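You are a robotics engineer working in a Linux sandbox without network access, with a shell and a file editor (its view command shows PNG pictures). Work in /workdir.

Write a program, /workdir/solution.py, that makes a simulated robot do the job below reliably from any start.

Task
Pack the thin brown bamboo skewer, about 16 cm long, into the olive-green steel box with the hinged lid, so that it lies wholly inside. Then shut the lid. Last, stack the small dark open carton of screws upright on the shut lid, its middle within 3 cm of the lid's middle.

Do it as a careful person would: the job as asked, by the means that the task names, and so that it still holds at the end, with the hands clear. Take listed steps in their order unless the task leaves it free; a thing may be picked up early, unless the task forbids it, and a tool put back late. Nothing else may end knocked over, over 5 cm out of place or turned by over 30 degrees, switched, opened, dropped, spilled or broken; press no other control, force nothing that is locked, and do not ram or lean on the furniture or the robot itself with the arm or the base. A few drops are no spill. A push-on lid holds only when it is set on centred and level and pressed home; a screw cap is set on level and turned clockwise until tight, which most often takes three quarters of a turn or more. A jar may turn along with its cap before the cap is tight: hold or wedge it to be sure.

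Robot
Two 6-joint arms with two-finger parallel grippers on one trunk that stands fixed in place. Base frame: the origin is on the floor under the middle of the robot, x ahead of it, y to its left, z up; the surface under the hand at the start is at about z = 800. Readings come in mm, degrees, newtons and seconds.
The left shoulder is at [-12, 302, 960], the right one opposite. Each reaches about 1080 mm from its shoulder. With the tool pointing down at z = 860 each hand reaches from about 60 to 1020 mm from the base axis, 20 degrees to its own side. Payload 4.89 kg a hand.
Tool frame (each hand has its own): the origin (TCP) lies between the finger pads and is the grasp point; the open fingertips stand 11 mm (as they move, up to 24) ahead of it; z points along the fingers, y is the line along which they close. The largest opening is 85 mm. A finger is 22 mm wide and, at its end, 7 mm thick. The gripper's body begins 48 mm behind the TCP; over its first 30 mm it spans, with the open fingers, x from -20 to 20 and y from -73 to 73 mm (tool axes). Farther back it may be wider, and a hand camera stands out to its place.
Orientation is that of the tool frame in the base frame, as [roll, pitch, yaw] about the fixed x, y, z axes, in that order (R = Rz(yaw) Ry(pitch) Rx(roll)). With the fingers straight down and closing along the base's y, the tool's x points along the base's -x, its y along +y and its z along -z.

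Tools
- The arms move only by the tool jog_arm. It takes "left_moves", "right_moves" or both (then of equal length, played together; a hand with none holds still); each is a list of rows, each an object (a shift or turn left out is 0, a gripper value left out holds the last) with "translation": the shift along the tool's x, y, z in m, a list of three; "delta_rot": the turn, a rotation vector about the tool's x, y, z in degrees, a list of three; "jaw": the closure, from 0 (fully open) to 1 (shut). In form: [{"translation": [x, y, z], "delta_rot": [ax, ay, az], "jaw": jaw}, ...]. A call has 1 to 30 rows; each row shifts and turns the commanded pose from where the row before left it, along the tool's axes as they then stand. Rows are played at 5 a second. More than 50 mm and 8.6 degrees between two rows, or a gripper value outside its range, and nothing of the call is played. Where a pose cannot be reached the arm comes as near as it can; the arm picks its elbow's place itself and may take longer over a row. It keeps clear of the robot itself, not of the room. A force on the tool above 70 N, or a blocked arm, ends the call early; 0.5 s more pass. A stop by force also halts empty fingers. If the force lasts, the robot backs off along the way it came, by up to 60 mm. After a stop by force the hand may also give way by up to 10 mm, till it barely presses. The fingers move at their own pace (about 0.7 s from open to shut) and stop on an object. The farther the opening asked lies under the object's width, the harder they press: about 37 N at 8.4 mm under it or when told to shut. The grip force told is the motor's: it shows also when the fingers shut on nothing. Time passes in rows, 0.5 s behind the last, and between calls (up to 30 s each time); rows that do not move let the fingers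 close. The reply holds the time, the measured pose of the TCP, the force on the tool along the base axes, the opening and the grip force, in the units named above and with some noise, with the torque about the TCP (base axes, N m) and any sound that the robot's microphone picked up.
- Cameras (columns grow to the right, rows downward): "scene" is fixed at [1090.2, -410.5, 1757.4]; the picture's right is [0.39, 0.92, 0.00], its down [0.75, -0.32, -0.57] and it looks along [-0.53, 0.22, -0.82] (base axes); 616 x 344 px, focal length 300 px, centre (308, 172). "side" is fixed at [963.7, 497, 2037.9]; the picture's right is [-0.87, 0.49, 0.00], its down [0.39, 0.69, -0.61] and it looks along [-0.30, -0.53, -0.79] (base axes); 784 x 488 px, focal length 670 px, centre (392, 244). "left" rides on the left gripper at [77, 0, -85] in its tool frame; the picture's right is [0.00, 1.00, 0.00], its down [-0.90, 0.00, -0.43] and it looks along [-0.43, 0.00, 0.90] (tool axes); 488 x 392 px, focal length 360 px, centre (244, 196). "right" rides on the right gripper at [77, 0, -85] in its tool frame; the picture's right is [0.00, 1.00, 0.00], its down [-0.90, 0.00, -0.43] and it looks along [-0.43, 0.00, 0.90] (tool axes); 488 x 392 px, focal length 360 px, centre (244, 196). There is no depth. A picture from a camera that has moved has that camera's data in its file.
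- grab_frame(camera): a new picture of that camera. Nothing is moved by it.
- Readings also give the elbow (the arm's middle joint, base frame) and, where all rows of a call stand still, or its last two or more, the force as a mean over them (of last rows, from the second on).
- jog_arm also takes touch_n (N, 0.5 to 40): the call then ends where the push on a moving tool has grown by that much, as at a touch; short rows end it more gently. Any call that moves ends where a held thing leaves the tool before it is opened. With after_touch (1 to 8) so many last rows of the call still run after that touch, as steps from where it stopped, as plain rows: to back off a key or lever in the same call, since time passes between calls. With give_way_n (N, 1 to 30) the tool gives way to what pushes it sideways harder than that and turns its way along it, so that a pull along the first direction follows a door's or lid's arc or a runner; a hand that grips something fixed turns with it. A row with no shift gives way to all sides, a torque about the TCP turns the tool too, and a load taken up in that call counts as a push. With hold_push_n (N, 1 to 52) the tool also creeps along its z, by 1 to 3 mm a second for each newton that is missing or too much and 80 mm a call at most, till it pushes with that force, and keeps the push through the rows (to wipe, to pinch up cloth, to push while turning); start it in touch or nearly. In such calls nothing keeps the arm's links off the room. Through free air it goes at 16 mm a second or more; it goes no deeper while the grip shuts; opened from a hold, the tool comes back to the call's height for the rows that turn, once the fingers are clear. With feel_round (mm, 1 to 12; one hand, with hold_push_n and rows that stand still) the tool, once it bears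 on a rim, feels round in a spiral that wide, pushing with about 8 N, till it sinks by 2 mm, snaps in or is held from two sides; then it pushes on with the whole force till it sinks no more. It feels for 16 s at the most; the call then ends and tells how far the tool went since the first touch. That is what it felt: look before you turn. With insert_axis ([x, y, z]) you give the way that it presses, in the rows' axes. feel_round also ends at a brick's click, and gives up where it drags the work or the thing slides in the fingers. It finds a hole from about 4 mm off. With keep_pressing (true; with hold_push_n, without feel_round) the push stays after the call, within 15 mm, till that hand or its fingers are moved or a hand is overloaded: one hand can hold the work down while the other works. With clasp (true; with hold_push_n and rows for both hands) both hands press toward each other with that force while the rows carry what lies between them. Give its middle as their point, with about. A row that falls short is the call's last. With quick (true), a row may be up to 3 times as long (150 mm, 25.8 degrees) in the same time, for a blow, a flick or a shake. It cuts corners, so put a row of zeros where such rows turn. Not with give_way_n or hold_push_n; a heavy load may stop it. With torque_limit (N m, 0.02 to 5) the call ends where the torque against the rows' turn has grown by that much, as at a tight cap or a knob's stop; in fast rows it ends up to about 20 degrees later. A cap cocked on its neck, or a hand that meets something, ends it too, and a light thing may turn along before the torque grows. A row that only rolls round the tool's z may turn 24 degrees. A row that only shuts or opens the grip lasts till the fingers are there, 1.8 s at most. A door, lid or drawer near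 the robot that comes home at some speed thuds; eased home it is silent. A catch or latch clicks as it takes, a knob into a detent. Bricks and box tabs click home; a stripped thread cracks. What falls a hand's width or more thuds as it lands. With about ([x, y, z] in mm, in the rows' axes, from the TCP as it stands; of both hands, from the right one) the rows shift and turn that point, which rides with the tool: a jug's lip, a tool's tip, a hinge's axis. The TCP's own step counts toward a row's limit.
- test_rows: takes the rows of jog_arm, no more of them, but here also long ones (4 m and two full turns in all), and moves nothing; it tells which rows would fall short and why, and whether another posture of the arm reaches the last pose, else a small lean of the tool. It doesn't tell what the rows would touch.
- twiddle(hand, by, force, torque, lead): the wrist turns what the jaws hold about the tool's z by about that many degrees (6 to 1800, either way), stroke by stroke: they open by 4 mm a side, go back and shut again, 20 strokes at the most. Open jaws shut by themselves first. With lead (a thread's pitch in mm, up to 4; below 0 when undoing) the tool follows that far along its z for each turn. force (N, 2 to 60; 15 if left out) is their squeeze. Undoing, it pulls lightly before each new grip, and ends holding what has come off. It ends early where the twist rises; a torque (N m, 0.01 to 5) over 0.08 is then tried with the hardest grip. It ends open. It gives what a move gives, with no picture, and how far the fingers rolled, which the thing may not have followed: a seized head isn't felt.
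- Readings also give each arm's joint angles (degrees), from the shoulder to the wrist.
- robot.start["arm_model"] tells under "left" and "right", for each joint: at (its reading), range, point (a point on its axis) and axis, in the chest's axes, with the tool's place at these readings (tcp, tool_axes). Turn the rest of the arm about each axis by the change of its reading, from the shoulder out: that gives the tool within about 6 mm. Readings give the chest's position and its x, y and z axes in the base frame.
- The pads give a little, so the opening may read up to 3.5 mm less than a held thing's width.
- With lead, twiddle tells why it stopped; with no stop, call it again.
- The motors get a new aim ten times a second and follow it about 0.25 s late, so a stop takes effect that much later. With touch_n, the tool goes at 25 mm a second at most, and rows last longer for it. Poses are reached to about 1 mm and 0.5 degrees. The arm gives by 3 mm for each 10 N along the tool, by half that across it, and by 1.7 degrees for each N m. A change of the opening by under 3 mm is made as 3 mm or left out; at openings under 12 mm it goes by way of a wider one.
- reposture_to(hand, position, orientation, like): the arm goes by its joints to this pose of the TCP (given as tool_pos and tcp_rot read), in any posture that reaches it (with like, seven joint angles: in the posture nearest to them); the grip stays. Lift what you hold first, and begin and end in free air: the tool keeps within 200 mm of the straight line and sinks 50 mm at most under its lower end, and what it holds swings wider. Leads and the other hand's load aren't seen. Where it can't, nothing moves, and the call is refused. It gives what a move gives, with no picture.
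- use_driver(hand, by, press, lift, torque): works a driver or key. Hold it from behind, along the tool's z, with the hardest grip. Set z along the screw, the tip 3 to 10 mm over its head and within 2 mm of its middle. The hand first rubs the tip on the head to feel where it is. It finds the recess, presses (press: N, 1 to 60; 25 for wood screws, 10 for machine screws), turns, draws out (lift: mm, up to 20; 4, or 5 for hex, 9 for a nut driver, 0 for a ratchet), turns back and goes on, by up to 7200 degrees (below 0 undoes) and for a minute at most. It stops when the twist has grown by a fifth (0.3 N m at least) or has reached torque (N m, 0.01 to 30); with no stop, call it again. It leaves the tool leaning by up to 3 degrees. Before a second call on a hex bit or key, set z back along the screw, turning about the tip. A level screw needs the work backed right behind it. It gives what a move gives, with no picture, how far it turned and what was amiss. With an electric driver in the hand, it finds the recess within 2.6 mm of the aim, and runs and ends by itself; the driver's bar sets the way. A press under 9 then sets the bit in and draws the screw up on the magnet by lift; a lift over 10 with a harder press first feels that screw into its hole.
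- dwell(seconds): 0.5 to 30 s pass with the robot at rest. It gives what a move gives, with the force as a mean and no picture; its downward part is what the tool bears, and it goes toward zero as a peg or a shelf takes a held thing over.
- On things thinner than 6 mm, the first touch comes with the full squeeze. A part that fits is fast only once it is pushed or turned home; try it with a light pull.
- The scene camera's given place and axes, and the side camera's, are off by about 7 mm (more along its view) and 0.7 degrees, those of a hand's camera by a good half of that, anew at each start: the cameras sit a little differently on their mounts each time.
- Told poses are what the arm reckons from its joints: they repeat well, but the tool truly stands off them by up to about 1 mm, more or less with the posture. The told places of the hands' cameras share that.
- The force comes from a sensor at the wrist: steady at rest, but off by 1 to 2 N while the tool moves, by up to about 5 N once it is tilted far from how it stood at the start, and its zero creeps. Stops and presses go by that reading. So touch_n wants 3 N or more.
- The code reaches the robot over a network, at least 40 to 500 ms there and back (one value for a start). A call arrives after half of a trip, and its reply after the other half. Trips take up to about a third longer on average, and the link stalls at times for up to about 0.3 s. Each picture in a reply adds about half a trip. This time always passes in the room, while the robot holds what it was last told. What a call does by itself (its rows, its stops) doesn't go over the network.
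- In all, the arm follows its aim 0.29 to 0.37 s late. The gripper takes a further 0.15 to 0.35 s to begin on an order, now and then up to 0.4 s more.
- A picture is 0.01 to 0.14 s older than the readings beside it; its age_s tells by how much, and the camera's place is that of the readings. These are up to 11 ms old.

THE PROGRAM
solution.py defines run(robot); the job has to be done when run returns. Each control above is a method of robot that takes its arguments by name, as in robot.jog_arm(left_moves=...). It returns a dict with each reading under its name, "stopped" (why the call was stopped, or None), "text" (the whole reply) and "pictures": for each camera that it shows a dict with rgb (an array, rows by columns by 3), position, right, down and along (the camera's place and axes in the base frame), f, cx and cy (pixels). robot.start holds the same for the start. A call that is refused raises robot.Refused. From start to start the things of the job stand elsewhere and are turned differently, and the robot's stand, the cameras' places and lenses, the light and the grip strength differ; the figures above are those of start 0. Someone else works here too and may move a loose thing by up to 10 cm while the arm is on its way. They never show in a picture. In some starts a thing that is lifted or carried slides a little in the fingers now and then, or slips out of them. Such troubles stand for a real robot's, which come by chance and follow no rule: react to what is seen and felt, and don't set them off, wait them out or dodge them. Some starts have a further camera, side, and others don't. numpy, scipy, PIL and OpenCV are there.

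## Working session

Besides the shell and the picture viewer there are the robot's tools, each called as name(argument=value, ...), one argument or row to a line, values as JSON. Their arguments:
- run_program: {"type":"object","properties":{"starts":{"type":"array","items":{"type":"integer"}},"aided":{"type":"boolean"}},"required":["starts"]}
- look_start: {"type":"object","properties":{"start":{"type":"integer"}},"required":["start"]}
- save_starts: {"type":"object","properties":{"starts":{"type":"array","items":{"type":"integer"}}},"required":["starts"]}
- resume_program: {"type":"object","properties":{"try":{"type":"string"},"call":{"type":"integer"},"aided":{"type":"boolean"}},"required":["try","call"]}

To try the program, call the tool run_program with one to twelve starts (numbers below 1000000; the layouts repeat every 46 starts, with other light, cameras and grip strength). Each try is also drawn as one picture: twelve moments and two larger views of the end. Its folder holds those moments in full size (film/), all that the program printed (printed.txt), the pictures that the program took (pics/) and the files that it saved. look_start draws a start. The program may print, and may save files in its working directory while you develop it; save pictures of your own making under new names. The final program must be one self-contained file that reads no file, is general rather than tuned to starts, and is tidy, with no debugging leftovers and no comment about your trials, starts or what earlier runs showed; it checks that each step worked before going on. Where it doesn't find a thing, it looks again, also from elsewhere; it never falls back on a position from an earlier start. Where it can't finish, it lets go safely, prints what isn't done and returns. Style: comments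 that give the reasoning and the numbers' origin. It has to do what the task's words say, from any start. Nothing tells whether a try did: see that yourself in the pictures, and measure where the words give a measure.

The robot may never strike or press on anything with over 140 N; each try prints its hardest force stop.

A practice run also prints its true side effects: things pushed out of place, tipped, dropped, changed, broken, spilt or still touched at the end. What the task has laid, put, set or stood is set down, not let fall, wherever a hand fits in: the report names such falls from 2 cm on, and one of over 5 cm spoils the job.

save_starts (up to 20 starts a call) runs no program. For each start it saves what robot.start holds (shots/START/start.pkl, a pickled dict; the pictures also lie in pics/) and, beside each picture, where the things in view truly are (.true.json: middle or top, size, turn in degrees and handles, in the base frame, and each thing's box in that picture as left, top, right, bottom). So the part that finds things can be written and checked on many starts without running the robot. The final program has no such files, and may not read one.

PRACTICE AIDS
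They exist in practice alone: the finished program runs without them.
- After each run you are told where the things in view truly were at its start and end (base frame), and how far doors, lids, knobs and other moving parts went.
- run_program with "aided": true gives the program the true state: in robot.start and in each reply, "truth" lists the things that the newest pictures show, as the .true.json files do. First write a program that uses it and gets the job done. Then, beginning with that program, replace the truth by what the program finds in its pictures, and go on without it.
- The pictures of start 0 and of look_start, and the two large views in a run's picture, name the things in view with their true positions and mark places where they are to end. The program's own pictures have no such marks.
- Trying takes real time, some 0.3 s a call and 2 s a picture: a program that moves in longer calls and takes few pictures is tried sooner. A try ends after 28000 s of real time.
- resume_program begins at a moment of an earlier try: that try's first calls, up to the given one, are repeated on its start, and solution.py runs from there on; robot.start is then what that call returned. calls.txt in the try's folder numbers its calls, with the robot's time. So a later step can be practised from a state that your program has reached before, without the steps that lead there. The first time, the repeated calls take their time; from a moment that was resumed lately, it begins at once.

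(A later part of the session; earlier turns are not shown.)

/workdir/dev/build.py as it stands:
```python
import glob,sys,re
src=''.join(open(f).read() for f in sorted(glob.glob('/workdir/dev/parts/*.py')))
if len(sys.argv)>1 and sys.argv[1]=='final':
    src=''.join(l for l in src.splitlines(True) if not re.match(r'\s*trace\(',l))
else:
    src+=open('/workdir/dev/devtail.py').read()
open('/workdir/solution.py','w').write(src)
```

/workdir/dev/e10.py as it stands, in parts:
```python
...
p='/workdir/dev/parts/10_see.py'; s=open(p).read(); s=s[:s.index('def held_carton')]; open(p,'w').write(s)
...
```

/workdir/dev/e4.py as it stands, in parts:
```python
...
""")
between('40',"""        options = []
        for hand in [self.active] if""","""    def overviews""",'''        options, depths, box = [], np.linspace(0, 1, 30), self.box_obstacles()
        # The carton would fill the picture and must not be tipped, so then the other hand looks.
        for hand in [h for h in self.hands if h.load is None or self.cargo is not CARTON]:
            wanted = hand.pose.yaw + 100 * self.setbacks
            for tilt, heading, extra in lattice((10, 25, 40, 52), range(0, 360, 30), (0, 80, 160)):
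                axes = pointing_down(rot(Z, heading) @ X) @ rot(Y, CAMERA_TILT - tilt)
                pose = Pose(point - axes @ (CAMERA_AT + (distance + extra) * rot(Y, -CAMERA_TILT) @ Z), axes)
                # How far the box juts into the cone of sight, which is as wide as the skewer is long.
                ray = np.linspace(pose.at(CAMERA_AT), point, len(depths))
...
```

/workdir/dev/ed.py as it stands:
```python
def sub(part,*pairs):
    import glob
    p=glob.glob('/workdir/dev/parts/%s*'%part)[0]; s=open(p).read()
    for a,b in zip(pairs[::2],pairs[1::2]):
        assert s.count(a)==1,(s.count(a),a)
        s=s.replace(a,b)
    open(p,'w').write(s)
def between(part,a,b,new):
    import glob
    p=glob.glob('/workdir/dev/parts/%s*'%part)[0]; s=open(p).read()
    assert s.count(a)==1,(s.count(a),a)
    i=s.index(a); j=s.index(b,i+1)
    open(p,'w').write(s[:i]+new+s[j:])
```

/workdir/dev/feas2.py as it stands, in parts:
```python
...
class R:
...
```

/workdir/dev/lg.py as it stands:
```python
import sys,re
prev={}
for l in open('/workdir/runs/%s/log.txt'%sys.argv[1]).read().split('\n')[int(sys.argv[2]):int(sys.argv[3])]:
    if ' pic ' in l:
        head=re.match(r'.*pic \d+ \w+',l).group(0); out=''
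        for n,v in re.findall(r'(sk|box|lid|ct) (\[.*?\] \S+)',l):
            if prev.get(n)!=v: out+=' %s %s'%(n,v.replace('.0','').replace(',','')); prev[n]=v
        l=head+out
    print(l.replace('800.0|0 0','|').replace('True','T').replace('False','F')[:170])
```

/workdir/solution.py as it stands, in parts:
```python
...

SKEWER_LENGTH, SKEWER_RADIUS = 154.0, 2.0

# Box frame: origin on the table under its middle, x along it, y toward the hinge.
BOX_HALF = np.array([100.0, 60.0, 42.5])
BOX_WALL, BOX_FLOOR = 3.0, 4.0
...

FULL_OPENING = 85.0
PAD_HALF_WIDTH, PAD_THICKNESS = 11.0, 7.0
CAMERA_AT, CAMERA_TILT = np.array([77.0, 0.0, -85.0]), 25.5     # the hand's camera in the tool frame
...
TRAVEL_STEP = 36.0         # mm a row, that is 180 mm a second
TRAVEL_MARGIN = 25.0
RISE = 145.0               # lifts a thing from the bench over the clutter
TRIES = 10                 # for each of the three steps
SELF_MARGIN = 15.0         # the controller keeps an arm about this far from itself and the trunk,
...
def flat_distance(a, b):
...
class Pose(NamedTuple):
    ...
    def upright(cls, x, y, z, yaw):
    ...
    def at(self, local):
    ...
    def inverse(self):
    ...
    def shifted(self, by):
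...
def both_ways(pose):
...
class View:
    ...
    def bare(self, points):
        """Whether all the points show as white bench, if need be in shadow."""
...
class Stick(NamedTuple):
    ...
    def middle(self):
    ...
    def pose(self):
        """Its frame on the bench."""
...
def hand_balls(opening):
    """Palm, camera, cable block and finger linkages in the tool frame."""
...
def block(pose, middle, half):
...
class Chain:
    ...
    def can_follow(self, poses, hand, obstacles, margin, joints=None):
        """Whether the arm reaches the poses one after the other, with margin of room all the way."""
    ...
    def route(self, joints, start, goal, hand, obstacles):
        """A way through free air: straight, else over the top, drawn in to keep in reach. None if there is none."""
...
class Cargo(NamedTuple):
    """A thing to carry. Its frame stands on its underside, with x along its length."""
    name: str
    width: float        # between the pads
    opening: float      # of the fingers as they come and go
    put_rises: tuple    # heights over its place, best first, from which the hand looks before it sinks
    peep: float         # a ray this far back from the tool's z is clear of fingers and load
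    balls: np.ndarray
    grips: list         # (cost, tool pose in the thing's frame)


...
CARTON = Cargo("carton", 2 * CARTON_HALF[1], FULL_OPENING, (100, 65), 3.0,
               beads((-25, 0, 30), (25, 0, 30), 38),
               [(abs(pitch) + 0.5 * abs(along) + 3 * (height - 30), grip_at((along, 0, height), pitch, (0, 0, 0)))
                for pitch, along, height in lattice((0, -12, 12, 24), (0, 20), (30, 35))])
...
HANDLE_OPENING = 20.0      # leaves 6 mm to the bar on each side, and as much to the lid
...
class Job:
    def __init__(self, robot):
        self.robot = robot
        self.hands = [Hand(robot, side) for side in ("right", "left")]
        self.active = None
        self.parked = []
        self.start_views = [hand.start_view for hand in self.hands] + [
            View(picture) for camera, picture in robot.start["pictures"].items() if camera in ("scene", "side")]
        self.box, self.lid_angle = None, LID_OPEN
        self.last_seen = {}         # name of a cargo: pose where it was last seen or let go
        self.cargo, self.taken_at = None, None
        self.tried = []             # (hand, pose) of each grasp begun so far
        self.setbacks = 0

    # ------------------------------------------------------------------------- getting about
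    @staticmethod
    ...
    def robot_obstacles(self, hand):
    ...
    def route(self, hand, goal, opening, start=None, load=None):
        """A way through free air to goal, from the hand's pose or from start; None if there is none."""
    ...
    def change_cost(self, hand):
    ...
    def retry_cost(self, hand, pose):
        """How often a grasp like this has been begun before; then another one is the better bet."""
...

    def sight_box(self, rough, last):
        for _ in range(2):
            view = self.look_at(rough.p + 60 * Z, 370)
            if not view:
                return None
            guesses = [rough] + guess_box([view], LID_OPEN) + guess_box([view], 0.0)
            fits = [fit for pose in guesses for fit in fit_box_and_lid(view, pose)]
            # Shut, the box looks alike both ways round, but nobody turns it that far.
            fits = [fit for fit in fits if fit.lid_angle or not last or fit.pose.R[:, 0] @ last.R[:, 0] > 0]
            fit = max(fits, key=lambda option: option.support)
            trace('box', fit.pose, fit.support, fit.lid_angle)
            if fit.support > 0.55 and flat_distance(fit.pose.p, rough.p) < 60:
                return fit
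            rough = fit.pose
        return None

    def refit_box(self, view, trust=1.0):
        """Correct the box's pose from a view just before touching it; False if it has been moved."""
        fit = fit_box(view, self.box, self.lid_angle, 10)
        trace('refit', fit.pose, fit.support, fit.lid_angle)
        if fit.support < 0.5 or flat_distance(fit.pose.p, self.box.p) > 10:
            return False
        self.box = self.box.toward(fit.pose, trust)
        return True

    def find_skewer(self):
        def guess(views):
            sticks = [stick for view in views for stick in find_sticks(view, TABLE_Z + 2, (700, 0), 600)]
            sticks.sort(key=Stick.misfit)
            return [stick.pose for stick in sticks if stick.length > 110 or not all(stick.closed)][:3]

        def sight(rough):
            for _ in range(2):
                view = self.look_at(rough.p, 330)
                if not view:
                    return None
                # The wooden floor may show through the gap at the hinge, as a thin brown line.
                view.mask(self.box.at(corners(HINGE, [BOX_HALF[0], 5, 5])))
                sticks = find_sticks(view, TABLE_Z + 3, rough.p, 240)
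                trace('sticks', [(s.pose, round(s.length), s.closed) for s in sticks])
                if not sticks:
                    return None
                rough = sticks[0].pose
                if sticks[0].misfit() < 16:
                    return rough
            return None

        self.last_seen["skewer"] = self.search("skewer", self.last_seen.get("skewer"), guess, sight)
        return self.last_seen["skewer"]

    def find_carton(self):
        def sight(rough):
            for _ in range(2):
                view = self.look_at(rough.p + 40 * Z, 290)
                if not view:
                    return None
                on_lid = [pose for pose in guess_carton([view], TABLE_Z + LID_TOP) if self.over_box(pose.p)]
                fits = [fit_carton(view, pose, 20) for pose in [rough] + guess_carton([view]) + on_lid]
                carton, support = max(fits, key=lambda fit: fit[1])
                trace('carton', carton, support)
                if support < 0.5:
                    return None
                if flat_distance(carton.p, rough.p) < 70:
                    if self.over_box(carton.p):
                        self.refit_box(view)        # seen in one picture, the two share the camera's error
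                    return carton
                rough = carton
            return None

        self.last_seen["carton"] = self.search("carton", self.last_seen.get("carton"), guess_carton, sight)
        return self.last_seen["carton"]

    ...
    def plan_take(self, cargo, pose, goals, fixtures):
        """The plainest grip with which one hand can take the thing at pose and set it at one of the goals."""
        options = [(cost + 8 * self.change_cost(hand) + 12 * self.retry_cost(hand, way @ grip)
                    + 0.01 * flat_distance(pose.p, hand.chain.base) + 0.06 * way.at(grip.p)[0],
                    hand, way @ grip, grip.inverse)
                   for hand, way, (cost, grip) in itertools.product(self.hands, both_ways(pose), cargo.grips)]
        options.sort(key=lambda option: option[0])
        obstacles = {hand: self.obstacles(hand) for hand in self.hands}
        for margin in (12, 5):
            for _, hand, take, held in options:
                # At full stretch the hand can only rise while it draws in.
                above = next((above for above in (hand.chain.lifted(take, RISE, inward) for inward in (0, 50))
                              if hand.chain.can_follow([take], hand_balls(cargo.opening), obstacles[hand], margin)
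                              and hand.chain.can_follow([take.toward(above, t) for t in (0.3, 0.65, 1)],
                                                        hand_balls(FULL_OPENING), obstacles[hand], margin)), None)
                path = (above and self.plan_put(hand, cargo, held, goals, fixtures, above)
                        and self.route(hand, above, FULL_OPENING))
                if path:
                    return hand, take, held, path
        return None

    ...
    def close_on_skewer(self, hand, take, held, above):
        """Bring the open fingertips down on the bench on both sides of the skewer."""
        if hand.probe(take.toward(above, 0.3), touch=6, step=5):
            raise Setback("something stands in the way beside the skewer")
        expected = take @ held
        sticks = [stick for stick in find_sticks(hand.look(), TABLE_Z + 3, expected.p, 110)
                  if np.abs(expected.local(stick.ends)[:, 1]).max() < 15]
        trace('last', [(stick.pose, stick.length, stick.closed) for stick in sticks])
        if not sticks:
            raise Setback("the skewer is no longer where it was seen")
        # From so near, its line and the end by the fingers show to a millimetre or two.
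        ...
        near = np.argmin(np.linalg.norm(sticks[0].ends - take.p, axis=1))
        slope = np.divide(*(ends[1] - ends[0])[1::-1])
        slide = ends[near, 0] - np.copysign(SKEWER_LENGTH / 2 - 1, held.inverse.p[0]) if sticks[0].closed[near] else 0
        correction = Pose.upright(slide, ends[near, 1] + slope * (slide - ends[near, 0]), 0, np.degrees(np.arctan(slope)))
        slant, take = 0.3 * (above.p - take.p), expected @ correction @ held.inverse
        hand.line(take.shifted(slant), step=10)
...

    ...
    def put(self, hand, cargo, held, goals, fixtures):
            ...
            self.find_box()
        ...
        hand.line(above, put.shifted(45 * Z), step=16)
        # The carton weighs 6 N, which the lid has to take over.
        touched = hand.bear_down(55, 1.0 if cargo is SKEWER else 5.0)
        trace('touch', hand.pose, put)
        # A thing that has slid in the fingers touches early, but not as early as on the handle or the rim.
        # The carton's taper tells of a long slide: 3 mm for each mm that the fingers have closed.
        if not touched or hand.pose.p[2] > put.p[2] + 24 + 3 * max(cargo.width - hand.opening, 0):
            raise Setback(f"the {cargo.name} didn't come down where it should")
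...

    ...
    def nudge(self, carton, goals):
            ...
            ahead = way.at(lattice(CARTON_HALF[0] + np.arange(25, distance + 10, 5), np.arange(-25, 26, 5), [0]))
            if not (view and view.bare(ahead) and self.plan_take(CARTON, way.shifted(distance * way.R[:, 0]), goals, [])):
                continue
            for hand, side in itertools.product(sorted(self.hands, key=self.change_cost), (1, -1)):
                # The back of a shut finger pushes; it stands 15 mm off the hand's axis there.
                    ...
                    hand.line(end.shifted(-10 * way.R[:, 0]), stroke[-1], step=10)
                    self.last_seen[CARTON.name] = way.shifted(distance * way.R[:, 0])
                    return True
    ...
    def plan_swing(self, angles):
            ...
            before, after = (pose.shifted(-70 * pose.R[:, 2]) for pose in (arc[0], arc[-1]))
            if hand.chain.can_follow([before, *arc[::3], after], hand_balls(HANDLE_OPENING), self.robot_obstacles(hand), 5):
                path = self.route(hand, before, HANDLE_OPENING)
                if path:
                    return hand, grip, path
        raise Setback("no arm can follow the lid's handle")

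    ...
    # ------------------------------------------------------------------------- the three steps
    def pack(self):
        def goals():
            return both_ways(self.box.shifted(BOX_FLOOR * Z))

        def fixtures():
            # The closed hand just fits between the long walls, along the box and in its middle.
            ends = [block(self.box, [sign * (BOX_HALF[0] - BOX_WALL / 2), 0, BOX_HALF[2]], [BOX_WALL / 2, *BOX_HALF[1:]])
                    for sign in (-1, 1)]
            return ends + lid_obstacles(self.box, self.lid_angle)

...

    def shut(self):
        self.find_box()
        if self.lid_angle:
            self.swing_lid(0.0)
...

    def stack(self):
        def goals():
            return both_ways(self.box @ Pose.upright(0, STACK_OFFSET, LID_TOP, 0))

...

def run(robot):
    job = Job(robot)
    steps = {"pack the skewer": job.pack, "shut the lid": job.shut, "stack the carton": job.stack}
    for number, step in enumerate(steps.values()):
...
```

run_program(
  starts=[113,115,117,119,120,122,124,125,126,127,135,136],
  aided=true,
)

```text
start 113: the program ran to its end; ended at 188 s after 89 calls; force stops 0; side effects: none; picture: runs/037_start113/film.png
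truly, at the start (base frame, mm): long bamboo skewer middle [946.0, -34.0, 802.0], turned -51.0 degrees; steel battery box middle [569.0, 176.0, 842.0], turned 88.0 degrees; battery box lid middle [486.0, 179.0, 949.0], turned to 105.0 degrees (shut 0.0, open 105.0); box of wood screws middle [515.0, -263.0, 826.0], turned -90.0 degrees; anticlockwise spare propeller middle [480.0, -460.0, 803.0], turned -96.0 degrees
truly, at the end (base frame, mm): long bamboo skewer middle [571.0, 178.0, 806.0], turned 90.0 degrees; steel battery box middle [570.0, 177.0, 842.0], turned 89.0 degrees; battery box lid middle [572.0, 177.0, 890.0], turned to -0.0 degrees (shut 0.0, open 105.0); box of wood screws middle [553.0, 179.0, 917.0], turned -90.0 degrees
truly, parts that move: battery box lid turns from 0 (shut) to 105 (open) degrees: 105 at the start, -0 to 105 on the way, -0 at the end; front left motor turns from 0 (shut) to 360 (open) degrees: -0 at the start, -0 to -0 on the way, -0 at the end; charger go key slides from 0 (shut) to 2 (open) mm: -0 at the start, -0 to -0 on the way, -0 at the end; charger end key slides from 0 (shut) to 2 (open) mm: -0 at the start, -0 to -0 on the way, -0 at the end
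Done: the skewer is packed, the lid shut and the carton stacked on it.

start 115: the program ran to its end; ended at 173 s after 68 calls; force stops 0; side effects: none; picture: runs/037_start115/film.png
truly, at the start (base frame, mm): long bamboo skewer middle [896.0, -134.0, 802.0], turned -51.0 degrees; steel battery box middle [486.0, 340.0, 842.0], turned 14.0 degrees; battery box lid middle [465.0, 420.0, 949.0], turned to 105.0 degrees (shut 0.0, open 105.0); box of wood screws middle [451.0, -102.0, 826.0], turned -90.0 degrees; beeper switch middle [679.0, 510.0, 840.0], slid to 0.0 (shut 0.0, open 10.0); arming switch middle [679.0, 420.0, 840.0], slid to 0.0 (shut 0.0, open 10.0); throttle stick middle [714.0, 503.0, 849.0], turned to -26.0 degrees (shut -26.0, open 26.0)
truly, at the end (base frame, mm): long bamboo skewer middle [488.0, 341.0, 806.0], turned 16.0 degrees; steel battery box middle [487.0, 340.0, 842.0], turned 15.0 degrees; battery box lid middle [487.0, 338.0, 890.0], turned to -0.0 degrees (shut 0.0, open 105.0); box of wood screws middle [481.0, 355.0, 917.0], turned 15.0 degrees; anticlockwise spare propeller middle [430.0, -560.0, 803.0], turned -96.0 degrees; clockwise spare propeller middle [490.0, -560.0, 803.0], turned -78.0 degrees; marker pen middle [430.0, 760.0, 809.0], turned -80.0 degrees
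truly, parts that move: battery box lid turns from 0 (shut) to 105 (open) degrees: 105 at the start, 0 to 105 on the way, -0 at the end; beeper switch slides from 0 (shut) to 10 (open) mm: 0 at the start, 0 to 0 on the way, 0 at the end; arming switch slides from 0 (shut) to 10 (open) mm: 0 at the start, 0 to 0 on the way, 0 at the end; throttle stick turns from -26 (shut) to 26 (open) degrees: -26 at the start, -26 to -26 on the way, -26 at the end; pitch stick turns from -26 (shut) to 26 (open) degrees: 0 at the start, 0 to 0 on the way, 0 at the end; radio power switch slides from 0 (shut) to 10 (open) mm: 0 at the start, 0 to 0 on the way, 0 at the end; front left motor turns from 0 (shut) to 360 (open) degrees: -0 at the start, -0 to -0 on the way, -0 at the end; flight camera turns from 0 (shut) to 50 (open) degrees: 17 at the start, 17 to 17 on the way, 17 at the end
Done: the skewer is packed, the lid shut and the carton stacked on it.

start 117: the program ran to its end; ended at 151 s after 67 calls; force stops 0; side effects: none; picture: runs/037_start117/film.png
truly, at the start (base frame, mm): long bamboo skewer middle [896.0, -134.0, 802.0], turned -51.0 degrees; steel battery box middle [508.0, 37.0, 842.0], turned 87.0 degrees; battery box lid middle [425.0, 41.0, 949.0], turned to 105.0 degrees (shut 0.0, open 105.0); box of wood screws middle [501.0, -289.0, 826.0], turned -90.0 degrees
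truly, at the end (base frame, mm): long bamboo skewer middle [513.0, 38.0, 806.0], turned -92.0 degrees; steel battery box middle [512.0, 37.0, 842.0], turned 88.0 degrees; battery box lid middle [514.0, 37.0, 890.0], turned to -0.0 degrees (shut 0.0, open 105.0); box of wood screws middle [496.0, 38.0, 917.0], turned -92.0 degrees; anticlockwise spare propeller middle [430.0, -560.0, 803.0], turned -96.0 degrees; clockwise spare propeller middle [490.0, -560.0, 803.0], turned -78.0 degrees; marker pen middle [430.0, 760.0, 809.0], turned -80.0 degrees
truly, parts that move: battery box lid turns from 0 (shut) to 105 (open) degrees: 105 at the start, -0 to 105 on the way, -0 at the end; front left motor turns from 0 (shut) to 360 (open) degrees: -0 at the start, -0 to -0 on the way, -0 at the end; flight camera turns from 0 (shut) to 50 (open) degrees: 17 at the start, 17 to 17 on the way, 17 at the end
Done: the skewer is packed, the lid shut and the carton stacked on it.

start 119: the program ran to its end; ended at 282 s after 111 calls; force stops 0; side effects: none; picture: runs/037_start119/film.png
truly, at the start (base frame, mm): long bamboo skewer middle [946.0, -134.0, 802.0], turned -51.0 degrees; steel battery box middle [531.0, 433.0, 842.0], turned 128.0 degrees; battery box lid middle [465.0, 382.0, 949.0], turned to 105.0 degrees (shut 0.0, open 105.0); box of wood screws middle [661.0, -182.0, 826.0], turned -90.0 degrees; anticlockwise spare propeller middle [480.0, -560.0, 803.0], turned -96.0 degrees; clockwise spare propeller middle [540.0, -560.0, 803.0], turned -78.0 degrees; flight battery middle [640.0, -560.0, 814.0], turned -90.0 degrees
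truly, at the end (base frame, mm): long bamboo skewer middle [536.0, 432.0, 806.0], turned 128.0 degrees; steel battery box middle [533.0, 435.0, 842.0], turned 128.0 degrees; battery box lid middle [535.0, 437.0, 890.0], turned to -0.0 degrees (shut 0.0, open 105.0); box of wood screws middle [519.0, 425.0, 917.0], turned -52.0 degrees; anticlockwise spare propeller middle [480.0, -560.0, 803.0], turned -96.0 degrees; marker pen middle [480.0, 760.0, 809.0], turned -80.0 degrees
truly, parts that move: battery box lid turns from 0 (shut) to 105 (open) degrees: 105 at the start, -0 to 105 on the way, -0 at the end; arming switch slides from 0 (shut) to 10 (open) mm: 0 at the start, 0 to 0 on the way, 0 at the end; beeper switch slides from 0 (shut) to 10 (open) mm: 0 at the start, 0 to 0 on the way, 0 at the end; pitch stick turns from -26 (shut) to 26 (open) degrees: 0 at the start, 0 to 0 on the way, 0 at the end; throttle stick turns from -26 (shut) to 26 (open) degrees: -26 at the start, -26 to -26 on the way, -26 at the end; radio power switch slides from 0 (shut) to 10 (open) mm: 0 at the start, 0 to 0 on the way, 0 at the end; front left motor turns from 0 (shut) to 360 (open) degrees: -0 at the start, -0 to -0 on the way, -0 at the end; rear left motor turns from 0 (shut) to 360 (open) degrees: 0 at the start, 0 to 0 on the way, 0 at the end
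Setback: what the hand held has slipped out.
Done: the skewer is packed, the lid shut and the carton stacked on it.

start 120: the program ran to its end; ended at 187 s after 81 calls; force stops 0; side effects: none; picture: runs/037_start120/film.png
truly, at the start (base frame, mm): long bamboo skewer middle [896.0, -34.0, 802.0], turned -51.0 degrees; steel battery box middle [570.0, 123.0, 842.0], turned -81.0 degrees; battery box lid middle [652.0, 136.0, 949.0], turned to 105.0 degrees (shut 0.0, open 105.0); box of wood screws middle [446.0, 81.0, 826.0], turned -90.0 degrees; flight battery middle [685.0, 300.0, 814.0], turned -90.0 degrees; red lead of the blue battery middle [696.0, 225.0, 804.0]; blue battery plug middle [685.0, 172.0, 804.0], turned 0.0 degrees; black lead of the blue battery middle [706.0, 225.0, 803.0]
truly, at the end (base frame, mm): long bamboo skewer middle [567.0, 121.0, 806.0], turned 99.0 degrees; steel battery box middle [567.0, 123.0, 842.0], turned -82.0 degrees; battery box lid middle [565.0, 123.0, 890.0], turned to -0.0 degrees (shut 0.0, open 105.0); box of wood screws middle [583.0, 125.0, 917.0], turned -82.0 degrees
truly, parts that move: battery box lid turns from 0 (shut) to 105 (open) degrees: 105 at the start, -0 to 105 on the way, -0 at the end; front left motor turns from 0 (shut) to 360 (open) degrees: -0 at the start, -0 to -0 on the way, -0 at the end; rear left motor turns from 0 (shut) to 360 (open) degrees: 0 at the start, 0 to 0 on the way, 0 at the end; flight camera turns from 0 (shut) to 50 (open) degrees: 17 at the start, 17 to 17 on the way, 17 at the end; quadcopter battery connector turns from -10 (shut) to 60 (open) degrees: -0 at the start, -0 to -0 on the way, -0 at the end
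Done: the skewer is packed, the lid shut and the carton stacked on it.

start 122: the program ran to its end; ended at 188 s after 74 calls; force stops 0; side effects: none; picture: runs/037_start122/film.png
truly, at the start (base frame, mm): long bamboo skewer middle [896.0, -34.0, 802.0], turned -51.0 degrees; steel battery box middle [527.0, 434.0, 842.0], turned -10.0 degrees; battery box lid middle [542.0, 516.0, 949.0], turned to 105.0 degrees (shut 0.0, open 105.0); box of wood screws middle [495.0, -47.0, 826.0], turned -90.0 degrees; beeper switch middle [679.0, 610.0, 840.0], slid to 0.0 (shut 0.0, open 10.0); pitch stick middle [723.0, 517.0, 851.0], turned to 0.0 degrees (shut -26.0, open 26.0); throttle stick middle [714.0, 603.0, 849.0], turned to -26.0 degrees (shut -26.0, open 26.0); radio power switch middle [727.0, 565.0, 840.0], slid to 0.0 (shut 0.0, open 10.0); radio transmitter middle [719.0, 560.0, 818.0], turned -90.0 degrees
truly, at the end (base frame, mm): long bamboo skewer middle [529.0, 432.0, 806.0], turned 170.0 degrees; steel battery box middle [528.0, 432.0, 842.0], turned -10.0 degrees; battery box lid middle [528.0, 430.0, 890.0], turned to -0.0 degrees (shut 0.0, open 105.0); box of wood screws middle [533.0, 448.0, 917.0], turned 170.0 degrees
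truly, parts that move: battery box lid turns from 0 (shut) to 105 (open) degrees: 105 at the start, -0 to 105 on the way, -0 at the end; beeper switch slides from 0 (shut) to 10 (open) mm: 0 at the start, 0 to 0 on the way, 0 at the end; pitch stick turns from -26 (shut) to 26 (open) degrees: 0 at the start, 0 to 0 on the way, 0 at the end; throttle stick turns from -26 (shut) to 26 (open) degrees: -26 at the start, -26 to -26 on the way, -26 at the end; radio power switch slides from 0 (shut) to 10 (open) mm: 0 at the start, 0 to 0 on the way, 0 at the end; front left motor turns from 0 (shut) to 360 (open) degrees: -0 at the start, -0 to -0 on the way, -0 at the end; rear left motor turns from 0 (shut) to 360 (open) degrees: 0 at the start, 0 to 0 on the way, 0 at the end; flight camera turns from 0 (shut) to 50 (open) degrees: 17 at the start, 17 to 17 on the way, 17 at the end
Done: the skewer is packed, the lid shut and the carton stacked on it.

start 124: the program ran to its end; ended at 154 s after 71 calls; force stops 0; side effects: none; picture: runs/037_start124/film.png
truly, at the start (base frame, mm): long bamboo skewer middle [846.0, -34.0, 802.0], turned -51.0 degrees; steel battery box middle [438.0, 441.0, 842.0], turned -51.0 degrees; battery box lid middle [503.0, 493.0, 949.0], turned to 105.0 degrees (shut 0.0, open 105.0); box of wood screws middle [426.0, -155.0, 826.0], turned -90.0 degrees
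truly, at the end (base frame, mm): long bamboo skewer middle [440.0, 441.0, 806.0], turned 129.0 degrees; steel battery box middle [440.0, 440.0, 842.0], turned -50.0 degrees; battery box lid middle [438.0, 439.0, 890.0], turned to -0.0 degrees (shut 0.0, open 105.0); box of wood screws middle [454.0, 452.0, 917.0], turned 130.0 degrees; purple battery plug middle [540.0, -589.0, 804.0], turned 0.0 degrees
truly, parts that move: battery box lid turns from 0 (shut) to 105 (open) degrees: 105 at the start, -0 to 105 on the way, -0 at the end; arming switch slides from 0 (shut) to 10 (open) mm: 0 at the start, 0 to 0 on the way, 0 at the end; pitch stick turns from -26 (shut) to 26 (open) degrees: 0 at the start, 0 to 0 on the way, 0 at the end; beeper switch slides from 0 (shut) to 10 (open) mm: 0 at the start, 0 to 0 on the way, 0 at the end; throttle stick turns from -26 (shut) to 26 (open) degrees: -26 at the start, -26 to -26 on the way, -26 at the end; radio power switch slides from 0 (shut) to 10 (open) mm: 0 at the start, 0 to 0 on the way, 0 at the end; front left motor turns from 0 (shut) to 360 (open) degrees: -0 at the start, -0 to -0 on the way, -0 at the end; rear left motor turns from 0 (shut) to 360 (open) degrees: 0 at the start, 0 to 0 on the way, 0 at the end
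Done: the skewer is packed, the lid shut and the carton stacked on it.

start 125: the program ran to its end; ended at 166 s after 71 calls; force stops 0; side effects: none; picture: runs/037_start125/film.png
truly, at the start (base frame, mm): long bamboo skewer middle [946.0, -134.0, 802.0], turned -51.0 degrees; steel battery box middle [580.0, 169.0, 842.0], turned -68.0 degrees; battery box lid middle [657.0, 200.0, 949.0], turned to 105.0 degrees (shut 0.0, open 105.0); box of wood screws middle [616.0, -258.0, 826.0], turned -90.0 degrees
truly, at the end (base frame, mm): long bamboo skewer middle [581.0, 174.0, 806.0], turned 111.0 degrees; steel battery box middle [581.0, 169.0, 842.0], turned -67.0 degrees; battery box lid middle [579.0, 168.0, 890.0], turned to -0.0 degrees (shut 0.0, open 105.0); box of wood screws middle [596.0, 173.0, 917.0], turned 113.0 degrees; anticlockwise spare propeller middle [480.0, -560.0, 803.0], turned -96.0 degrees
truly, parts that move: battery box lid turns from 0 (shut) to 105 (open) degrees: 105 at the start, -0 to 105 on the way, -0 at the end; arming switch slides from 0 (shut) to 10 (open) mm: 0 at the start, 0 to 0 on the way, 0 at the end; pitch stick turns from -26 (shut) to 26 (open) degrees: 0 at the start, 0 to 0 on the way, 0 at the end; front left motor turns from 0 (shut) to 360 (open) degrees: -0 at the start, -0 to -0 on the way, -0 at the end; flight camera turns from 0 (shut) to 50 (open) degrees: 17 at the start, 17 to 17 on the way, 17 at the end; radio power switch slides from 0 (shut) to 10 (open) mm: 0 at the start, 0 to 0 on the way, 0 at the end; throttle stick turns from -26 (shut) to 26 (open) degrees: -26 at the start, -26 to -26 on the way, -26 at the end; front right motor turns from 0 (shut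) to 360 (open) degrees: -0 at the start, -0 to -0 on the way, -0 at the end
Done: the skewer is packed, the lid shut and the carton stacked on it.

start 126: the program ran to its end; ended at 141 s after 64 calls; force stops 0; side effects: none; picture: runs/037_start126/film.png
truly, at the start (base frame, mm): long bamboo skewer middle [846.0, -84.0, 802.0], turned -51.0 degrees; steel battery box middle [492.0, 63.0, 842.0], turned 90.0 degrees; battery box lid middle [409.0, 63.0, 949.0], turned to 105.0 degrees (shut 0.0, open 105.0); box of wood screws middle [459.0, -241.0, 826.0], turned -90.0 degrees; flight battery middle [635.0, 250.0, 814.0], turned -90.0 degrees; red lead of the blue battery middle [646.0, 174.0, 804.0]; black lead of the blue battery middle [656.0, 175.0, 803.0]; blue battery plug middle [635.0, 121.0, 804.0], turned 0.0 degrees
truly, at the end (base frame, mm): long bamboo skewer middle [493.0, 65.0, 806.0], turned -89.0 degrees; steel battery box middle [493.0, 63.0, 842.0], turned 90.0 degrees; battery box lid middle [495.0, 63.0, 890.0], turned to -0.0 degrees (shut 0.0, open 105.0); box of wood screws middle [475.0, 66.0, 917.0], turned -90.0 degrees; anticlockwise spare propeller middle [380.0, -510.0, 803.0], turned -96.0 degrees; clockwise spare propeller middle [440.0, -510.0, 803.0], turned -78.0 degrees; purple battery plug middle [540.0, -639.0, 804.0], turned 0.0 degrees
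truly, parts that move: battery box lid turns from 0 (shut) to 105 (open) degrees: 105 at the start, -0 to 105 on the way, -0 at the end; front left motor turns from 0 (shut) to 360 (open) degrees: -0 at the start, -0 to -0 on the way, -0 at the end; rear left motor turns from 0 (shut) to 360 (open) degrees: 0 at the start, 0 to 0 on the way, 0 at the end; flight camera turns from 0 (shut) to 50 (open) degrees: 17 at the start, 17 to 17 on the way, 17 at the end; arming switch slides from 0 (shut) to 10 (open) mm: 0 at the start, 0 to 0 on the way, 0 at the end; pitch stick turns from -26 (shut) to 26 (open) degrees: 0 at the start, 0 to 0 on the way, 0 at the end; quadcopter battery connector turns from -10 (shut) to 60 (open) degrees: -0 at the start, -0 to -0 on the way, -0 at the end; charger go key slides from 0 (shut) to 2 (open) mm: -0 at the start, -0 to -0 on the way, -0 at the end
Done: the skewer is packed, the lid shut and the carton stacked on it.

start 127: the program ran to its end; ended at 159 s after 69 calls; force stops 0; side effects: none; picture: runs/037_start127/film.png
truly, at the start (base frame, mm): long bamboo skewer middle [896.0, -84.0, 802.0], turned -51.0 degrees; steel battery box middle [550.0, 49.0, 842.0], turned -177.0 degrees; battery box lid middle [554.0, -34.0, 949.0], turned to 105.0 degrees (shut 0.0, open 105.0); box of wood screws middle [579.0, -213.0, 826.0], turned -90.0 degrees; flight battery middle [685.0, 250.0, 814.0], turned -90.0 degrees
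truly, at the end (base frame, mm): long bamboo skewer middle [549.0, 53.0, 806.0], turned 3.0 degrees; steel battery box middle [549.0, 51.0, 842.0], turned -177.0 degrees; battery box lid middle [549.0, 54.0, 890.0], turned to -0.0 degrees (shut 0.0, open 105.0); box of wood screws middle [548.0, 34.0, 917.0], turned 3.0 degrees; anticlockwise spare propeller middle [430.0, -510.0, 803.0], turned -96.0 degrees; clockwise spare propeller middle [490.0, -510.0, 803.0], turned -78.0 degrees
truly, parts that move: battery box lid turns from 0 (shut) to 105 (open) degrees: 105 at the start, -0 to 105 on the way, -0 at the end; front left motor turns from 0 (shut) to 360 (open) degrees: -0 at the start, -0 to -0 on the way, -0 at the end; flight camera turns from 0 (shut) to 50 (open) degrees: 17 at the start, 17 to 17 on the way, 17 at the end; arming switch slides from 0 (shut) to 10 (open) mm: 0 at the start, 0 to 0 on the way, 0 at the end; pitch stick turns from -26 (shut) to 26 (open) degrees: 0 at the start, 0 to 0 on the way, 0 at the end
Done: the skewer is packed, the lid shut and the carton stacked on it.

start 135: the program ran to its end; ended at 202 s after 78 calls; force stops 0; side effects: none; picture: runs/037_start135/film.png
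truly, at the start (base frame, mm): long bamboo skewer middle [896.0, -134.0, 802.0], turned -51.0 degrees; steel battery box middle [441.0, 111.0, 842.0], turned 91.0 degrees; battery box lid middle [358.0, 110.0, 949.0], turned to 105.0 degrees (shut 0.0, open 105.0); box of wood screws middle [561.0, 73.0, 826.0], turned -90.0 degrees; arming switch middle [679.0, 420.0, 840.0], slid to 0.0 (shut 0.0, open 10.0); flight battery middle [685.0, 200.0, 814.0], turned -90.0 degrees; pitch stick middle [723.0, 417.0, 851.0], turned to 0.0 degrees (shut -26.0, open 26.0); red lead of the blue battery middle [696.0, 125.0, 804.0]; black lead of the blue battery middle [706.0, 125.0, 803.0]
truly, at the end (base frame, mm): long bamboo skewer middle [442.0, 114.0, 806.0], turned -90.0 degrees; steel battery box middle [443.0, 113.0, 842.0], turned 91.0 degrees; battery box lid middle [445.0, 113.0, 890.0], turned to -0.0 degrees (shut 0.0, open 105.0); box of wood screws middle [426.0, 112.0, 917.0], turned 91.0 degrees; anticlockwise spare propeller middle [430.0, -560.0, 803.0], turned -96.0 degrees; clockwise spare propeller middle [490.0, -560.0, 803.0], turned -78.0 degrees; marker pen middle [430.0, 760.0, 809.0], turned -80.0 degrees
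truly, parts that move: battery box lid turns from 0 (shut) to 105 (open) degrees: 105 at the start, -0 to 105 on the way, -0 at the end; arming switch slides from 0 (shut) to 10 (open) mm: 0 at the start, 0 to 0 on the way, 0 at the end; pitch stick turns from -26 (shut) to 26 (open) degrees: 0 at the start, 0 to 0 on the way, 0 at the end; front left motor turns from 0 (shut) to 360 (open) degrees: -0 at the start, -0 to -0 on the way, -0 at the end; flight camera turns from 0 (shut) to 50 (open) degrees: 17 at the start, 17 to 17 on the way, 17 at the end; front right motor turns from 0 (shut) to 360 (open) degrees: -0 at the start, -0 to -0 on the way, -0 at the end
Done: the skewer is packed, the lid shut and the carton stacked on it.

start 136: the program ran to its end; ended at 445 s after 182 calls; force stops 0; side effects: none; picture: runs/037_start136/film.png
truly, at the start (base frame, mm): long bamboo skewer middle [946.0, -84.0, 802.0], turned -51.0 degrees; steel battery box middle [611.0, -122.0, 842.0], turned -103.0 degrees; battery box lid middle [692.0, -140.0, 949.0], turned to 105.0 degrees (shut 0.0, open 105.0); box of wood screws middle [506.0, -361.0, 826.0], turned -90.0 degrees
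truly, at the end (base frame, mm): long bamboo skewer middle [610.0, -124.0, 806.0], turned 78.0 degrees; steel battery box middle [610.0, -123.0, 842.0], turned -102.0 degrees; battery box lid middle [607.0, -123.0, 890.0], turned to -0.0 degrees (shut 0.0, open 105.0); box of wood screws middle [626.0, -128.0, 917.0], turned 78.0 degrees; anticlockwise spare propeller middle [480.0, -510.0, 803.0], turned -96.0 degrees
truly, parts that move: battery box lid turns from 0 (shut) to 105 (open) degrees: 105 at the start, -0 to 105 on the way, -0 at the end; front left motor turns from 0 (shut) to 360 (open) degrees: -0 at the start, -0 to -0 on the way, -0 at the end; rear left motor turns from 0 (shut) to 360 (open) degrees: 0 at the start, 0 to 0 on the way, 0 at the end; flight camera turns from 0 (shut) to 50 (open) degrees: 17 at the start, 17 to 17 on the way, 17 at the end; front right motor turns from 0 (shut) to 360 (open) degrees: -0 at the start, -0 to -0 on the way, -0 at the end; quadcopter battery connector turns from -10 (shut) to 60 (open) degrees: -0 at the start, -0 to -0 on the way, -0 at the end; charger go key slides from 0 (shut) to 2 (open) mm: -0 at the start, -0 to -0 on the way, -0 at the end
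Setback: what the hand held has slipped out.
Setback: what the hand held has slipped out.
Setback: what the hand held has slipped out.
Setback: what the hand held has slipped out.
Setback: the fingers missed the skewer.
Setback: what the hand held has slipped out.
Done: the skewer is packed, the lid shut and the carton stacked on it.
```

```bash
cd /workdir/dev; python3 slides.py 037; python3 sm.py 037 | grep -v '!!' | cut -c1-120; python3 lg.py 037_start136 0 100 | grep -v "sticks\|box (" | cut -c1-150| head -60
```

```text
037_start113 S-0.2(17s) S+1.0(19s) C-0.3(19s)
037_start115 S+1.9(19s) C+6.7(18s)
037_start117 S+2.8(19s) C+0.0(17s)
037_start119 S-OUT@3.3 S-0.7(22s) S+0.8(19s) C+0.5(18s)
037_start120 S+0.3(23s) C+3.0(25s)
037_start122 S+1.1(25s) C-0.3(32s)
037_start124 S+0.5(23s) C+2.8(22s)
037_start125 S+1.5(22s) C+5.1(19s)
037_start126 S+0.8(19s) C-0.3(17s)
037_start127 S+0.6(22s) C+0.6(20s)
037_start135 S+0.5(21s) C+0.4(22s)
037_start136 S-OUT@3.0 S+0.5(22s) S-OUT@2.5 S-OUT@3.0 S-OUT@3.7 miss S-OUT@14.9 C+13.4(21s)
037_start113 sk [ 1. -1.] ct [ 2. 17.] d=19 z=917 pics 16 relay  box 0.59 last 0.96 188.4 cpu 10.17
037_start115 sk [1. 1.] ct [-2. 16.] d=18 z=917 pics 13   box 0.98 last 0.91 172.5 cpu 8.21
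037_start117 sk [ 1. -1.] ct [ 0. 16.] d=18 z=917 pics 13   box 1.0 last 0.91 150.9 cpu 7.79
037_start119 sk [-4. -1.] ct [ 1. 17.] d=20 z=917 pics 20 relay  box 0.93 last 0.94 281.7 cpu 13.10
037_start120 sk [ 2. -0.] ct [ 0. 16.] d=18 z=917 pics 15  nudge box 0.96 last 1.0 186.6 cpu 10.40
037_start122 sk [1. 0.] ct [ 2. 17.] d=19 z=917 pics 13   box 0.88 last 0.97 187.6 cpu 9.24
037_start124 sk [-1.  1.] ct [-0. 18.] d=21 z=917 pics 13   box 0.97 last 0.91 153.7 cpu 8.51
037_start125 sk [-5.  2.] ct [ 2. 15.] d=18 z=917 pics 13   box 0.97 last 0.94 166.0 cpu 8.00
037_start126 sk [2. 0.] ct [ 3. 18.] d=20 z=917 pics 13   box 0.97 last 0.94 140.8 cpu 8.27
037_start127 sk [-0. -2.] ct [ 2. 17.] d=20 z=917 pics 13   box 1.0 last 0.97 159.2 cpu 8.77
037_start135 sk [1. 1.] ct [-1. 17.] d=19 z=917 pics 15  nudge box 0.84 last 0.9 201.6 cpu 12.76
037_start136 sk [1. 0.] ct [ 2. 17.] d=20 z=917 pics 33 relay  box 0.98 last 1.0 444.6 cpu 23.74
7.5   pic 0 right sk [946 -84 802] -51 box [611 -122 842] -103 lid [692 -140 949] 105 ct [506 -361 826] -90
11.4   pic 1 right
14.9   pic 2 right
14.9 relay (600.0 160.0 | 60.0)
14.9 take left (911.3 -42.6 826.4|180 -18 -50.5) (-60.5 0.0 26.4|180 -18 0.0)
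31.4   pic 3 left
31.4 last [[(938.4 -73.9 | -50.7) 122.00 [T F]]]
43.6 width 4.00
46.6    !! [] stopped in row 4 (left hand): the held thing left the tool; the commanded pose is now the measured one
60.2   pic 4 left sk [943 -82 802] -51
65.9   pic 5 left
70.8   pic 6 left
70.8 relay (600.0 160.0 | 60.0)
70.8 take left (910.1 -40.2 826.4|180 -18 -51.0) (-60.5 0.0 26.4|180 -18 0.0)
79.9   pic 7 left
79.9 last [[(935.2 -73.2 | -51.1) 124.00 [T F]]]
91.1 width 4.00
113.4 touch (571.5 108.0 826.9|180 -18 60.1) (569.8 107.6 826.4|180 -18 60.0)
124.7   pic 8 left sk [600 160 802] 60
124.7 take left (569.5 104.9 824.8|-180 0 -120.0) (66.0 0.0 24.8|180 0 0.0)
133.9   pic 9 left
133.9 last [[(599.0 157.5 | 60.0) 144.00 [T F]]]
145.3 width 4.00
147.8    !! [] stopped in row 1 (left hand): the held thing left the tool; the commanded pose is now the measured one
158.6   pic 10 left sk [599 160 802] 60
168.5   pic 11 left
168.5 take left (633.8 221.2 824.8|180 0 60.0) (66.0 0.0 24.8|180 0 0.0)
182.8   pic 12 left
182.8 last [[(602.6 165.5 | 60.1) 138.00 [F T]]]
194.1 width 4.00
197.1    !! [] stopped in row 4 (left hand): the held thing left the tool; the commanded pose is now the measured one
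203.8   pic 13 left sk [600 161 802] 60
216.5   pic 14 left
216.5 take left (568.0 107.2 824.8|180 0 59.7) (-66.0 0.0 24.8|180 0 0.0)
230.9   pic 15 left
230.9 last [[(588.4 140.3 | 59.7) 100.00 [T F]]]
242.2 width 4.00
245.9    !! [] stopped in row 8 (left hand): the held thing left the tool; the commanded pose is now the measured one
251.4   pic 16 left sk [598 158 802] 60
255.3   pic 17 left
255.3 take left (634.1 216.5 824.8|-180 0 -120.4) (-66.0 0.0 24.8|180 0 0.0)
266.1   pic 18 left
266.1 last [[(613.5 183.5 | 59.6) 97.00 [F T]]]
276.7 width 0.00
290.1   pic 19 left sk [542 109 802] 60
297.8   pic 20 left
297.8 take left (511.4 55.8 824.8|-180 0 -120.4) (66.0 0.0 24.8|180 0 0.0)
305.9   pic 21 left
305.9 last [[(541.8 107.4 | 59.6) 143.00 [T F]]]
316.8 width 4.00
323.7   pic 22 left sk [604 -154 1041] 77
323.7 refit (610.8 -120.9 | -102.2) 1.00 105.00
331.7    !! [] stopped in row 17 (left hand): the held thing left the tool; the commanded pose is now the measured one
338.4   pic 23 left sk [612 -122 806] 78
346.4   pic 24 left
348.6   pic 25 left
348.6 swing right [1 30 0 -15]
360.8   pic 26 right
360.8 refit (609.8 -124.4 | -101.7) 0.95 105.00
360.8    test every row is in reach
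```

```bash
cd /workdir/dev; python3 - <<'E'
from ed import *
sub('00',"TRIES = 10                 # for each of the three steps","TRIES = 20                 # for each of the three steps; a slippery thing may take many")
sub('40','''        options = [(cost + 8 * self.change_cost(hand) + 12 * self.retry_cost(hand, way @ grip)
                    + 0.01 * flat_distance(pose.p, hand.chain.base) + 0.06 * way.at(grip.p)[0],
                    hand, way @ grip, grip.inverse)
                   for hand, way, (cost, grip) in itertools.product(self.hands, both_ways(pose), cargo.grips)]
        options.sort(key=lambda option: option[0])
''','''        options = []
        for hand, way, (cost, grip) in itertools.product(self.hands, both_ways(pose), cargo.grips):
            take = way @ grip
            # Costs count in degrees of pitch. The nearer arm and the nearer end leave most reach in hand.
            cost += 8 * self.change_cost(hand) + 12 * self.retry_cost(hand, take)
            cost += 0.01 * flat_distance(pose.p, hand.chain.base) + 0.06 * take.p[0]
            options.append((cost, hand, take, grip.inverse))
        options.sort(key=lambda option: option[0])
''')
E
python3 build.py final; awk 'length>120{print FILENAME":"FNR": "length}' parts/*; python3 -m pyflakes ../solution.py 2>&1 | head; grep -n "trace" ../solution.py
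```

```text
parts/40_job.py:364: 122
parts/40_job.py:440: 122
parts/40_job.py:473: 124
parts/40_job.py:521: 121
python3.13: No module named pyflakes
456:def trace_stick(view, start, direction):
503:        stick = trace_stick(view, points.mean(0), direction)
```

```bash
cd /workdir/dev; python3 - <<'E'
from ed import *
sub('40','''        slope = np.divide(*(ends[1] - ends[0])[1::-1])
        slide = ends[near, 0] - np.copysign(SKEWER_LENGTH / 2 - 1, held.inverse.p[0]) if sticks[0].closed[near] else 0
        correction = Pose.upright(slide, ends[near, 1] + slope * (slide - ends[near, 0]), 0, np.degrees(np.arctan(slope)))
''','''        (x, y, _), slope = ends[near], np.divide(*(ends[1] - ends[0])[1::-1])
        slide = x - np.copysign(SKEWER_LENGTH / 2 - 1, held.inverse.p[0]) if sticks[0].closed[near] else 0
        correction = Pose.upright(slide, y + slope * (slide - x), 0, np.degrees(np.arctan(slope)))
''',
'''            if not (view and view.bare(ahead) and self.plan_take(CARTON, way.shifted(distance * way.R[:, 0]), goals, [])):
                continue
''','''            moved = way.shifted(distance * way.R[:, 0])
            if not (view and view.bare(ahead) and self.plan_take(CARTON, moved, goals, [])):
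                continue
''',
'''self.last_seen[CARTON.name] = way.shifted(distance * way.R[:, 0])''','''self.last_seen[CARTON.name] = moved''',
'''            if hand.chain.can_follow([before, *arc[::3], after], hand_balls(HANDLE_OPENING), self.robot_obstacles(hand), 5):
                path = self.route(hand, before, HANDLE_OPENING)
                if path:
                    return hand, grip, path
''','''            stroke = [before, *arc[::3], after]
            path = (hand.chain.can_follow(stroke, hand_balls(HANDLE_OPENING), self.robot_obstacles(hand), 5)
                    and self.route(hand, before, HANDLE_OPENING))
            if path:
                return hand, grip, path
''',
'''            ends = [block(self.box, [sign * (BOX_HALF[0] - BOX_WALL / 2), 0, BOX_HALF[2]], [BOX_WALL / 2, *BOX_HALF[1:]])
                    for sign in (-1, 1)]
''','''            half = [BOX_WALL / 2, *BOX_HALF[1:]]
            ends = [block(self.box, [sign * (BOX_HALF[0] - half[0]), 0, half[2]], half) for sign in (-1, 1)]
''',
'''        """Correct the box's pose from a view just before touching it; False if it has been moved."""''',
'''        """Correct the box's pose, by the share trust, from a near view; False if it isn't where it was."""''',
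'''    balls: np.ndarray
    grips''','''    balls: np.ndarray   # its bulk, for planning
    grips''',
'''        self.active = None
        self.parked = []
''','''        self.active = None          # the hand that moved last
        self.parked = []
''',
'''        self.cargo, self.taken_at = None, None
''','''        self.cargo, self.taken_at = None, None      # what is being carried, and the tool's pose at its grasp
''',
'''        self.setbacks = 0

''','''        self.setbacks = 0           # in the present step

''',
'''        # A thing that has slid in the fingers touches early, but not as early as on the handle or the rim.
        # The carton's taper tells of a long slide: 3 mm for each mm that the fingers have closed.
''','''        # A thing that has slid in the fingers touches early, but not as early as on the handle (31 mm) or
        # the rim. The carton's taper tells of a longer slide: 3 mm for each mm that the fingers have closed.
''',
'''        # The carton weighs 6 N, which the lid has to take over.
''','''        # The carton weighs 6 N, which the lid has to take over; the skewer weighs next to nothing.
''')
sub('00','''SKEWER_LENGTH, SKEWER_RADIUS = 154.0, 2.0
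''','''# The sizes are those of the things themselves, measured from camera pictures; their places are always seen.
SKEWER_LENGTH, SKEWER_RADIUS = 154.0, 2.0
''',
'''FULL_OPENING = 85.0
''','''# From the robot's description.
FULL_OPENING = 85.0
''',
'''TRAVEL_MARGIN = 25.0
''','''TRAVEL_MARGIN = 25.0       # covers the errors of the arm model (6 mm) and of seeing, and cut corners
''')
E
python3 build.py final; awk 'length>120{print FILENAME":"FNR": "length}' parts/*; python3 - <<'E'
import ast,re
s=open('/workdir/solution.py').read(); t=ast.parse(s)
names=[n.name for n in ast.walk(t) if isinstance(n,(ast.FunctionDef,ast.ClassDef))]+[x.id for n in t.body if isinstance(n,ast.Assign) for tg in n.targets for x in ast.walk(tg) if isinstance(x,ast.Name)]
print([n for n in set(names) if len(re.findall(r'\b%s\b'%n,s))<2]); print(len(s.splitlines()))
print([ (f.name) for f in ast.walk(t) if isinstance(f,ast.FunctionDef) and not ast.get_docstring(f) and f.end_lineno-f.lineno>8])
E
python3 feas2.py 0 3 13 28
```

```text
['__matmul__']
1387
['run', '__init__', '__init__', 'sight_box', 'find_skewer', 'find_carton', 'pack', 'stack', 'sight', 'sight']
0 [526. -63.] 159 [ 946. -134.] [ 487. -240.] | r pitch 0 along 66 z 24 | r[1, 30, 0, 0] | r pitch 0 along 0 z 30 | 0.3
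3 [550. 212.] 6 [946. -34.] [494. -94.] | NONE | l[-1, 30, 0, 0] | r pitch 0 along 0 z 30 | 1.1
13 [507. 412.] -90 [896. -84.] [ 596. -146.] | r pitch 9 along -56 z 25 | l[1, 30, 0, 0] | l pitch 0 along 0 z 30 | 0.7
28 [570. 123.] -81 [896. -34.] [446.  81.] | r pitch 0 along 66 z 24 | l[1, 30, 0, 15] | NONE | 1.0
```

```bash
cd /workdir/dev; python3 - <<'E'
from ed import *
sub('00',"# The sizes are those of the things themselves, measured from camera pictures; their places are always seen.",
"# Measured sizes of the things. Where they stand is always found in the pictures.")
sub('40','''    def sight_box(self, rough, last):
''','''    def sight_box(self, rough, last):
        """The box as a near view shows it, taken anew if it isn't about in the picture's middle."""
''',
'''    def find_skewer(self):
''','''    def find_skewer(self):
        """The skewer's pose, from a near view that shows both its ends."""
''',
'''    def find_carton(self):
''','''    def find_carton(self):
        """The carton's pose, on the bench or on the lid, from a near view of its rim."""
''',
'''    def pack(self):
''','''    def pack(self):
        """Lay the skewer along the middle of the box's floor, and see that it lies there."""
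''',
'''    def shut(self):
''','''    def shut(self):
        """Shut the lid, and see that it is shut."""
''',
'''    def stack(self):
''','''    def stack(self):
        """Stand the carton on the lid beside the handle, and see that it is near enough to the middle."""
''',
'''def run(robot):
''','''def run(robot):
    """Do the three steps in their order, then take both arms out of the way."""
''')
E
python3 build.py final; python3 -c "import ast;ast.parse(open('/workdir/solution.py').read())"; cp ../solution.py final_v1.py
```

```text
(no output)
```

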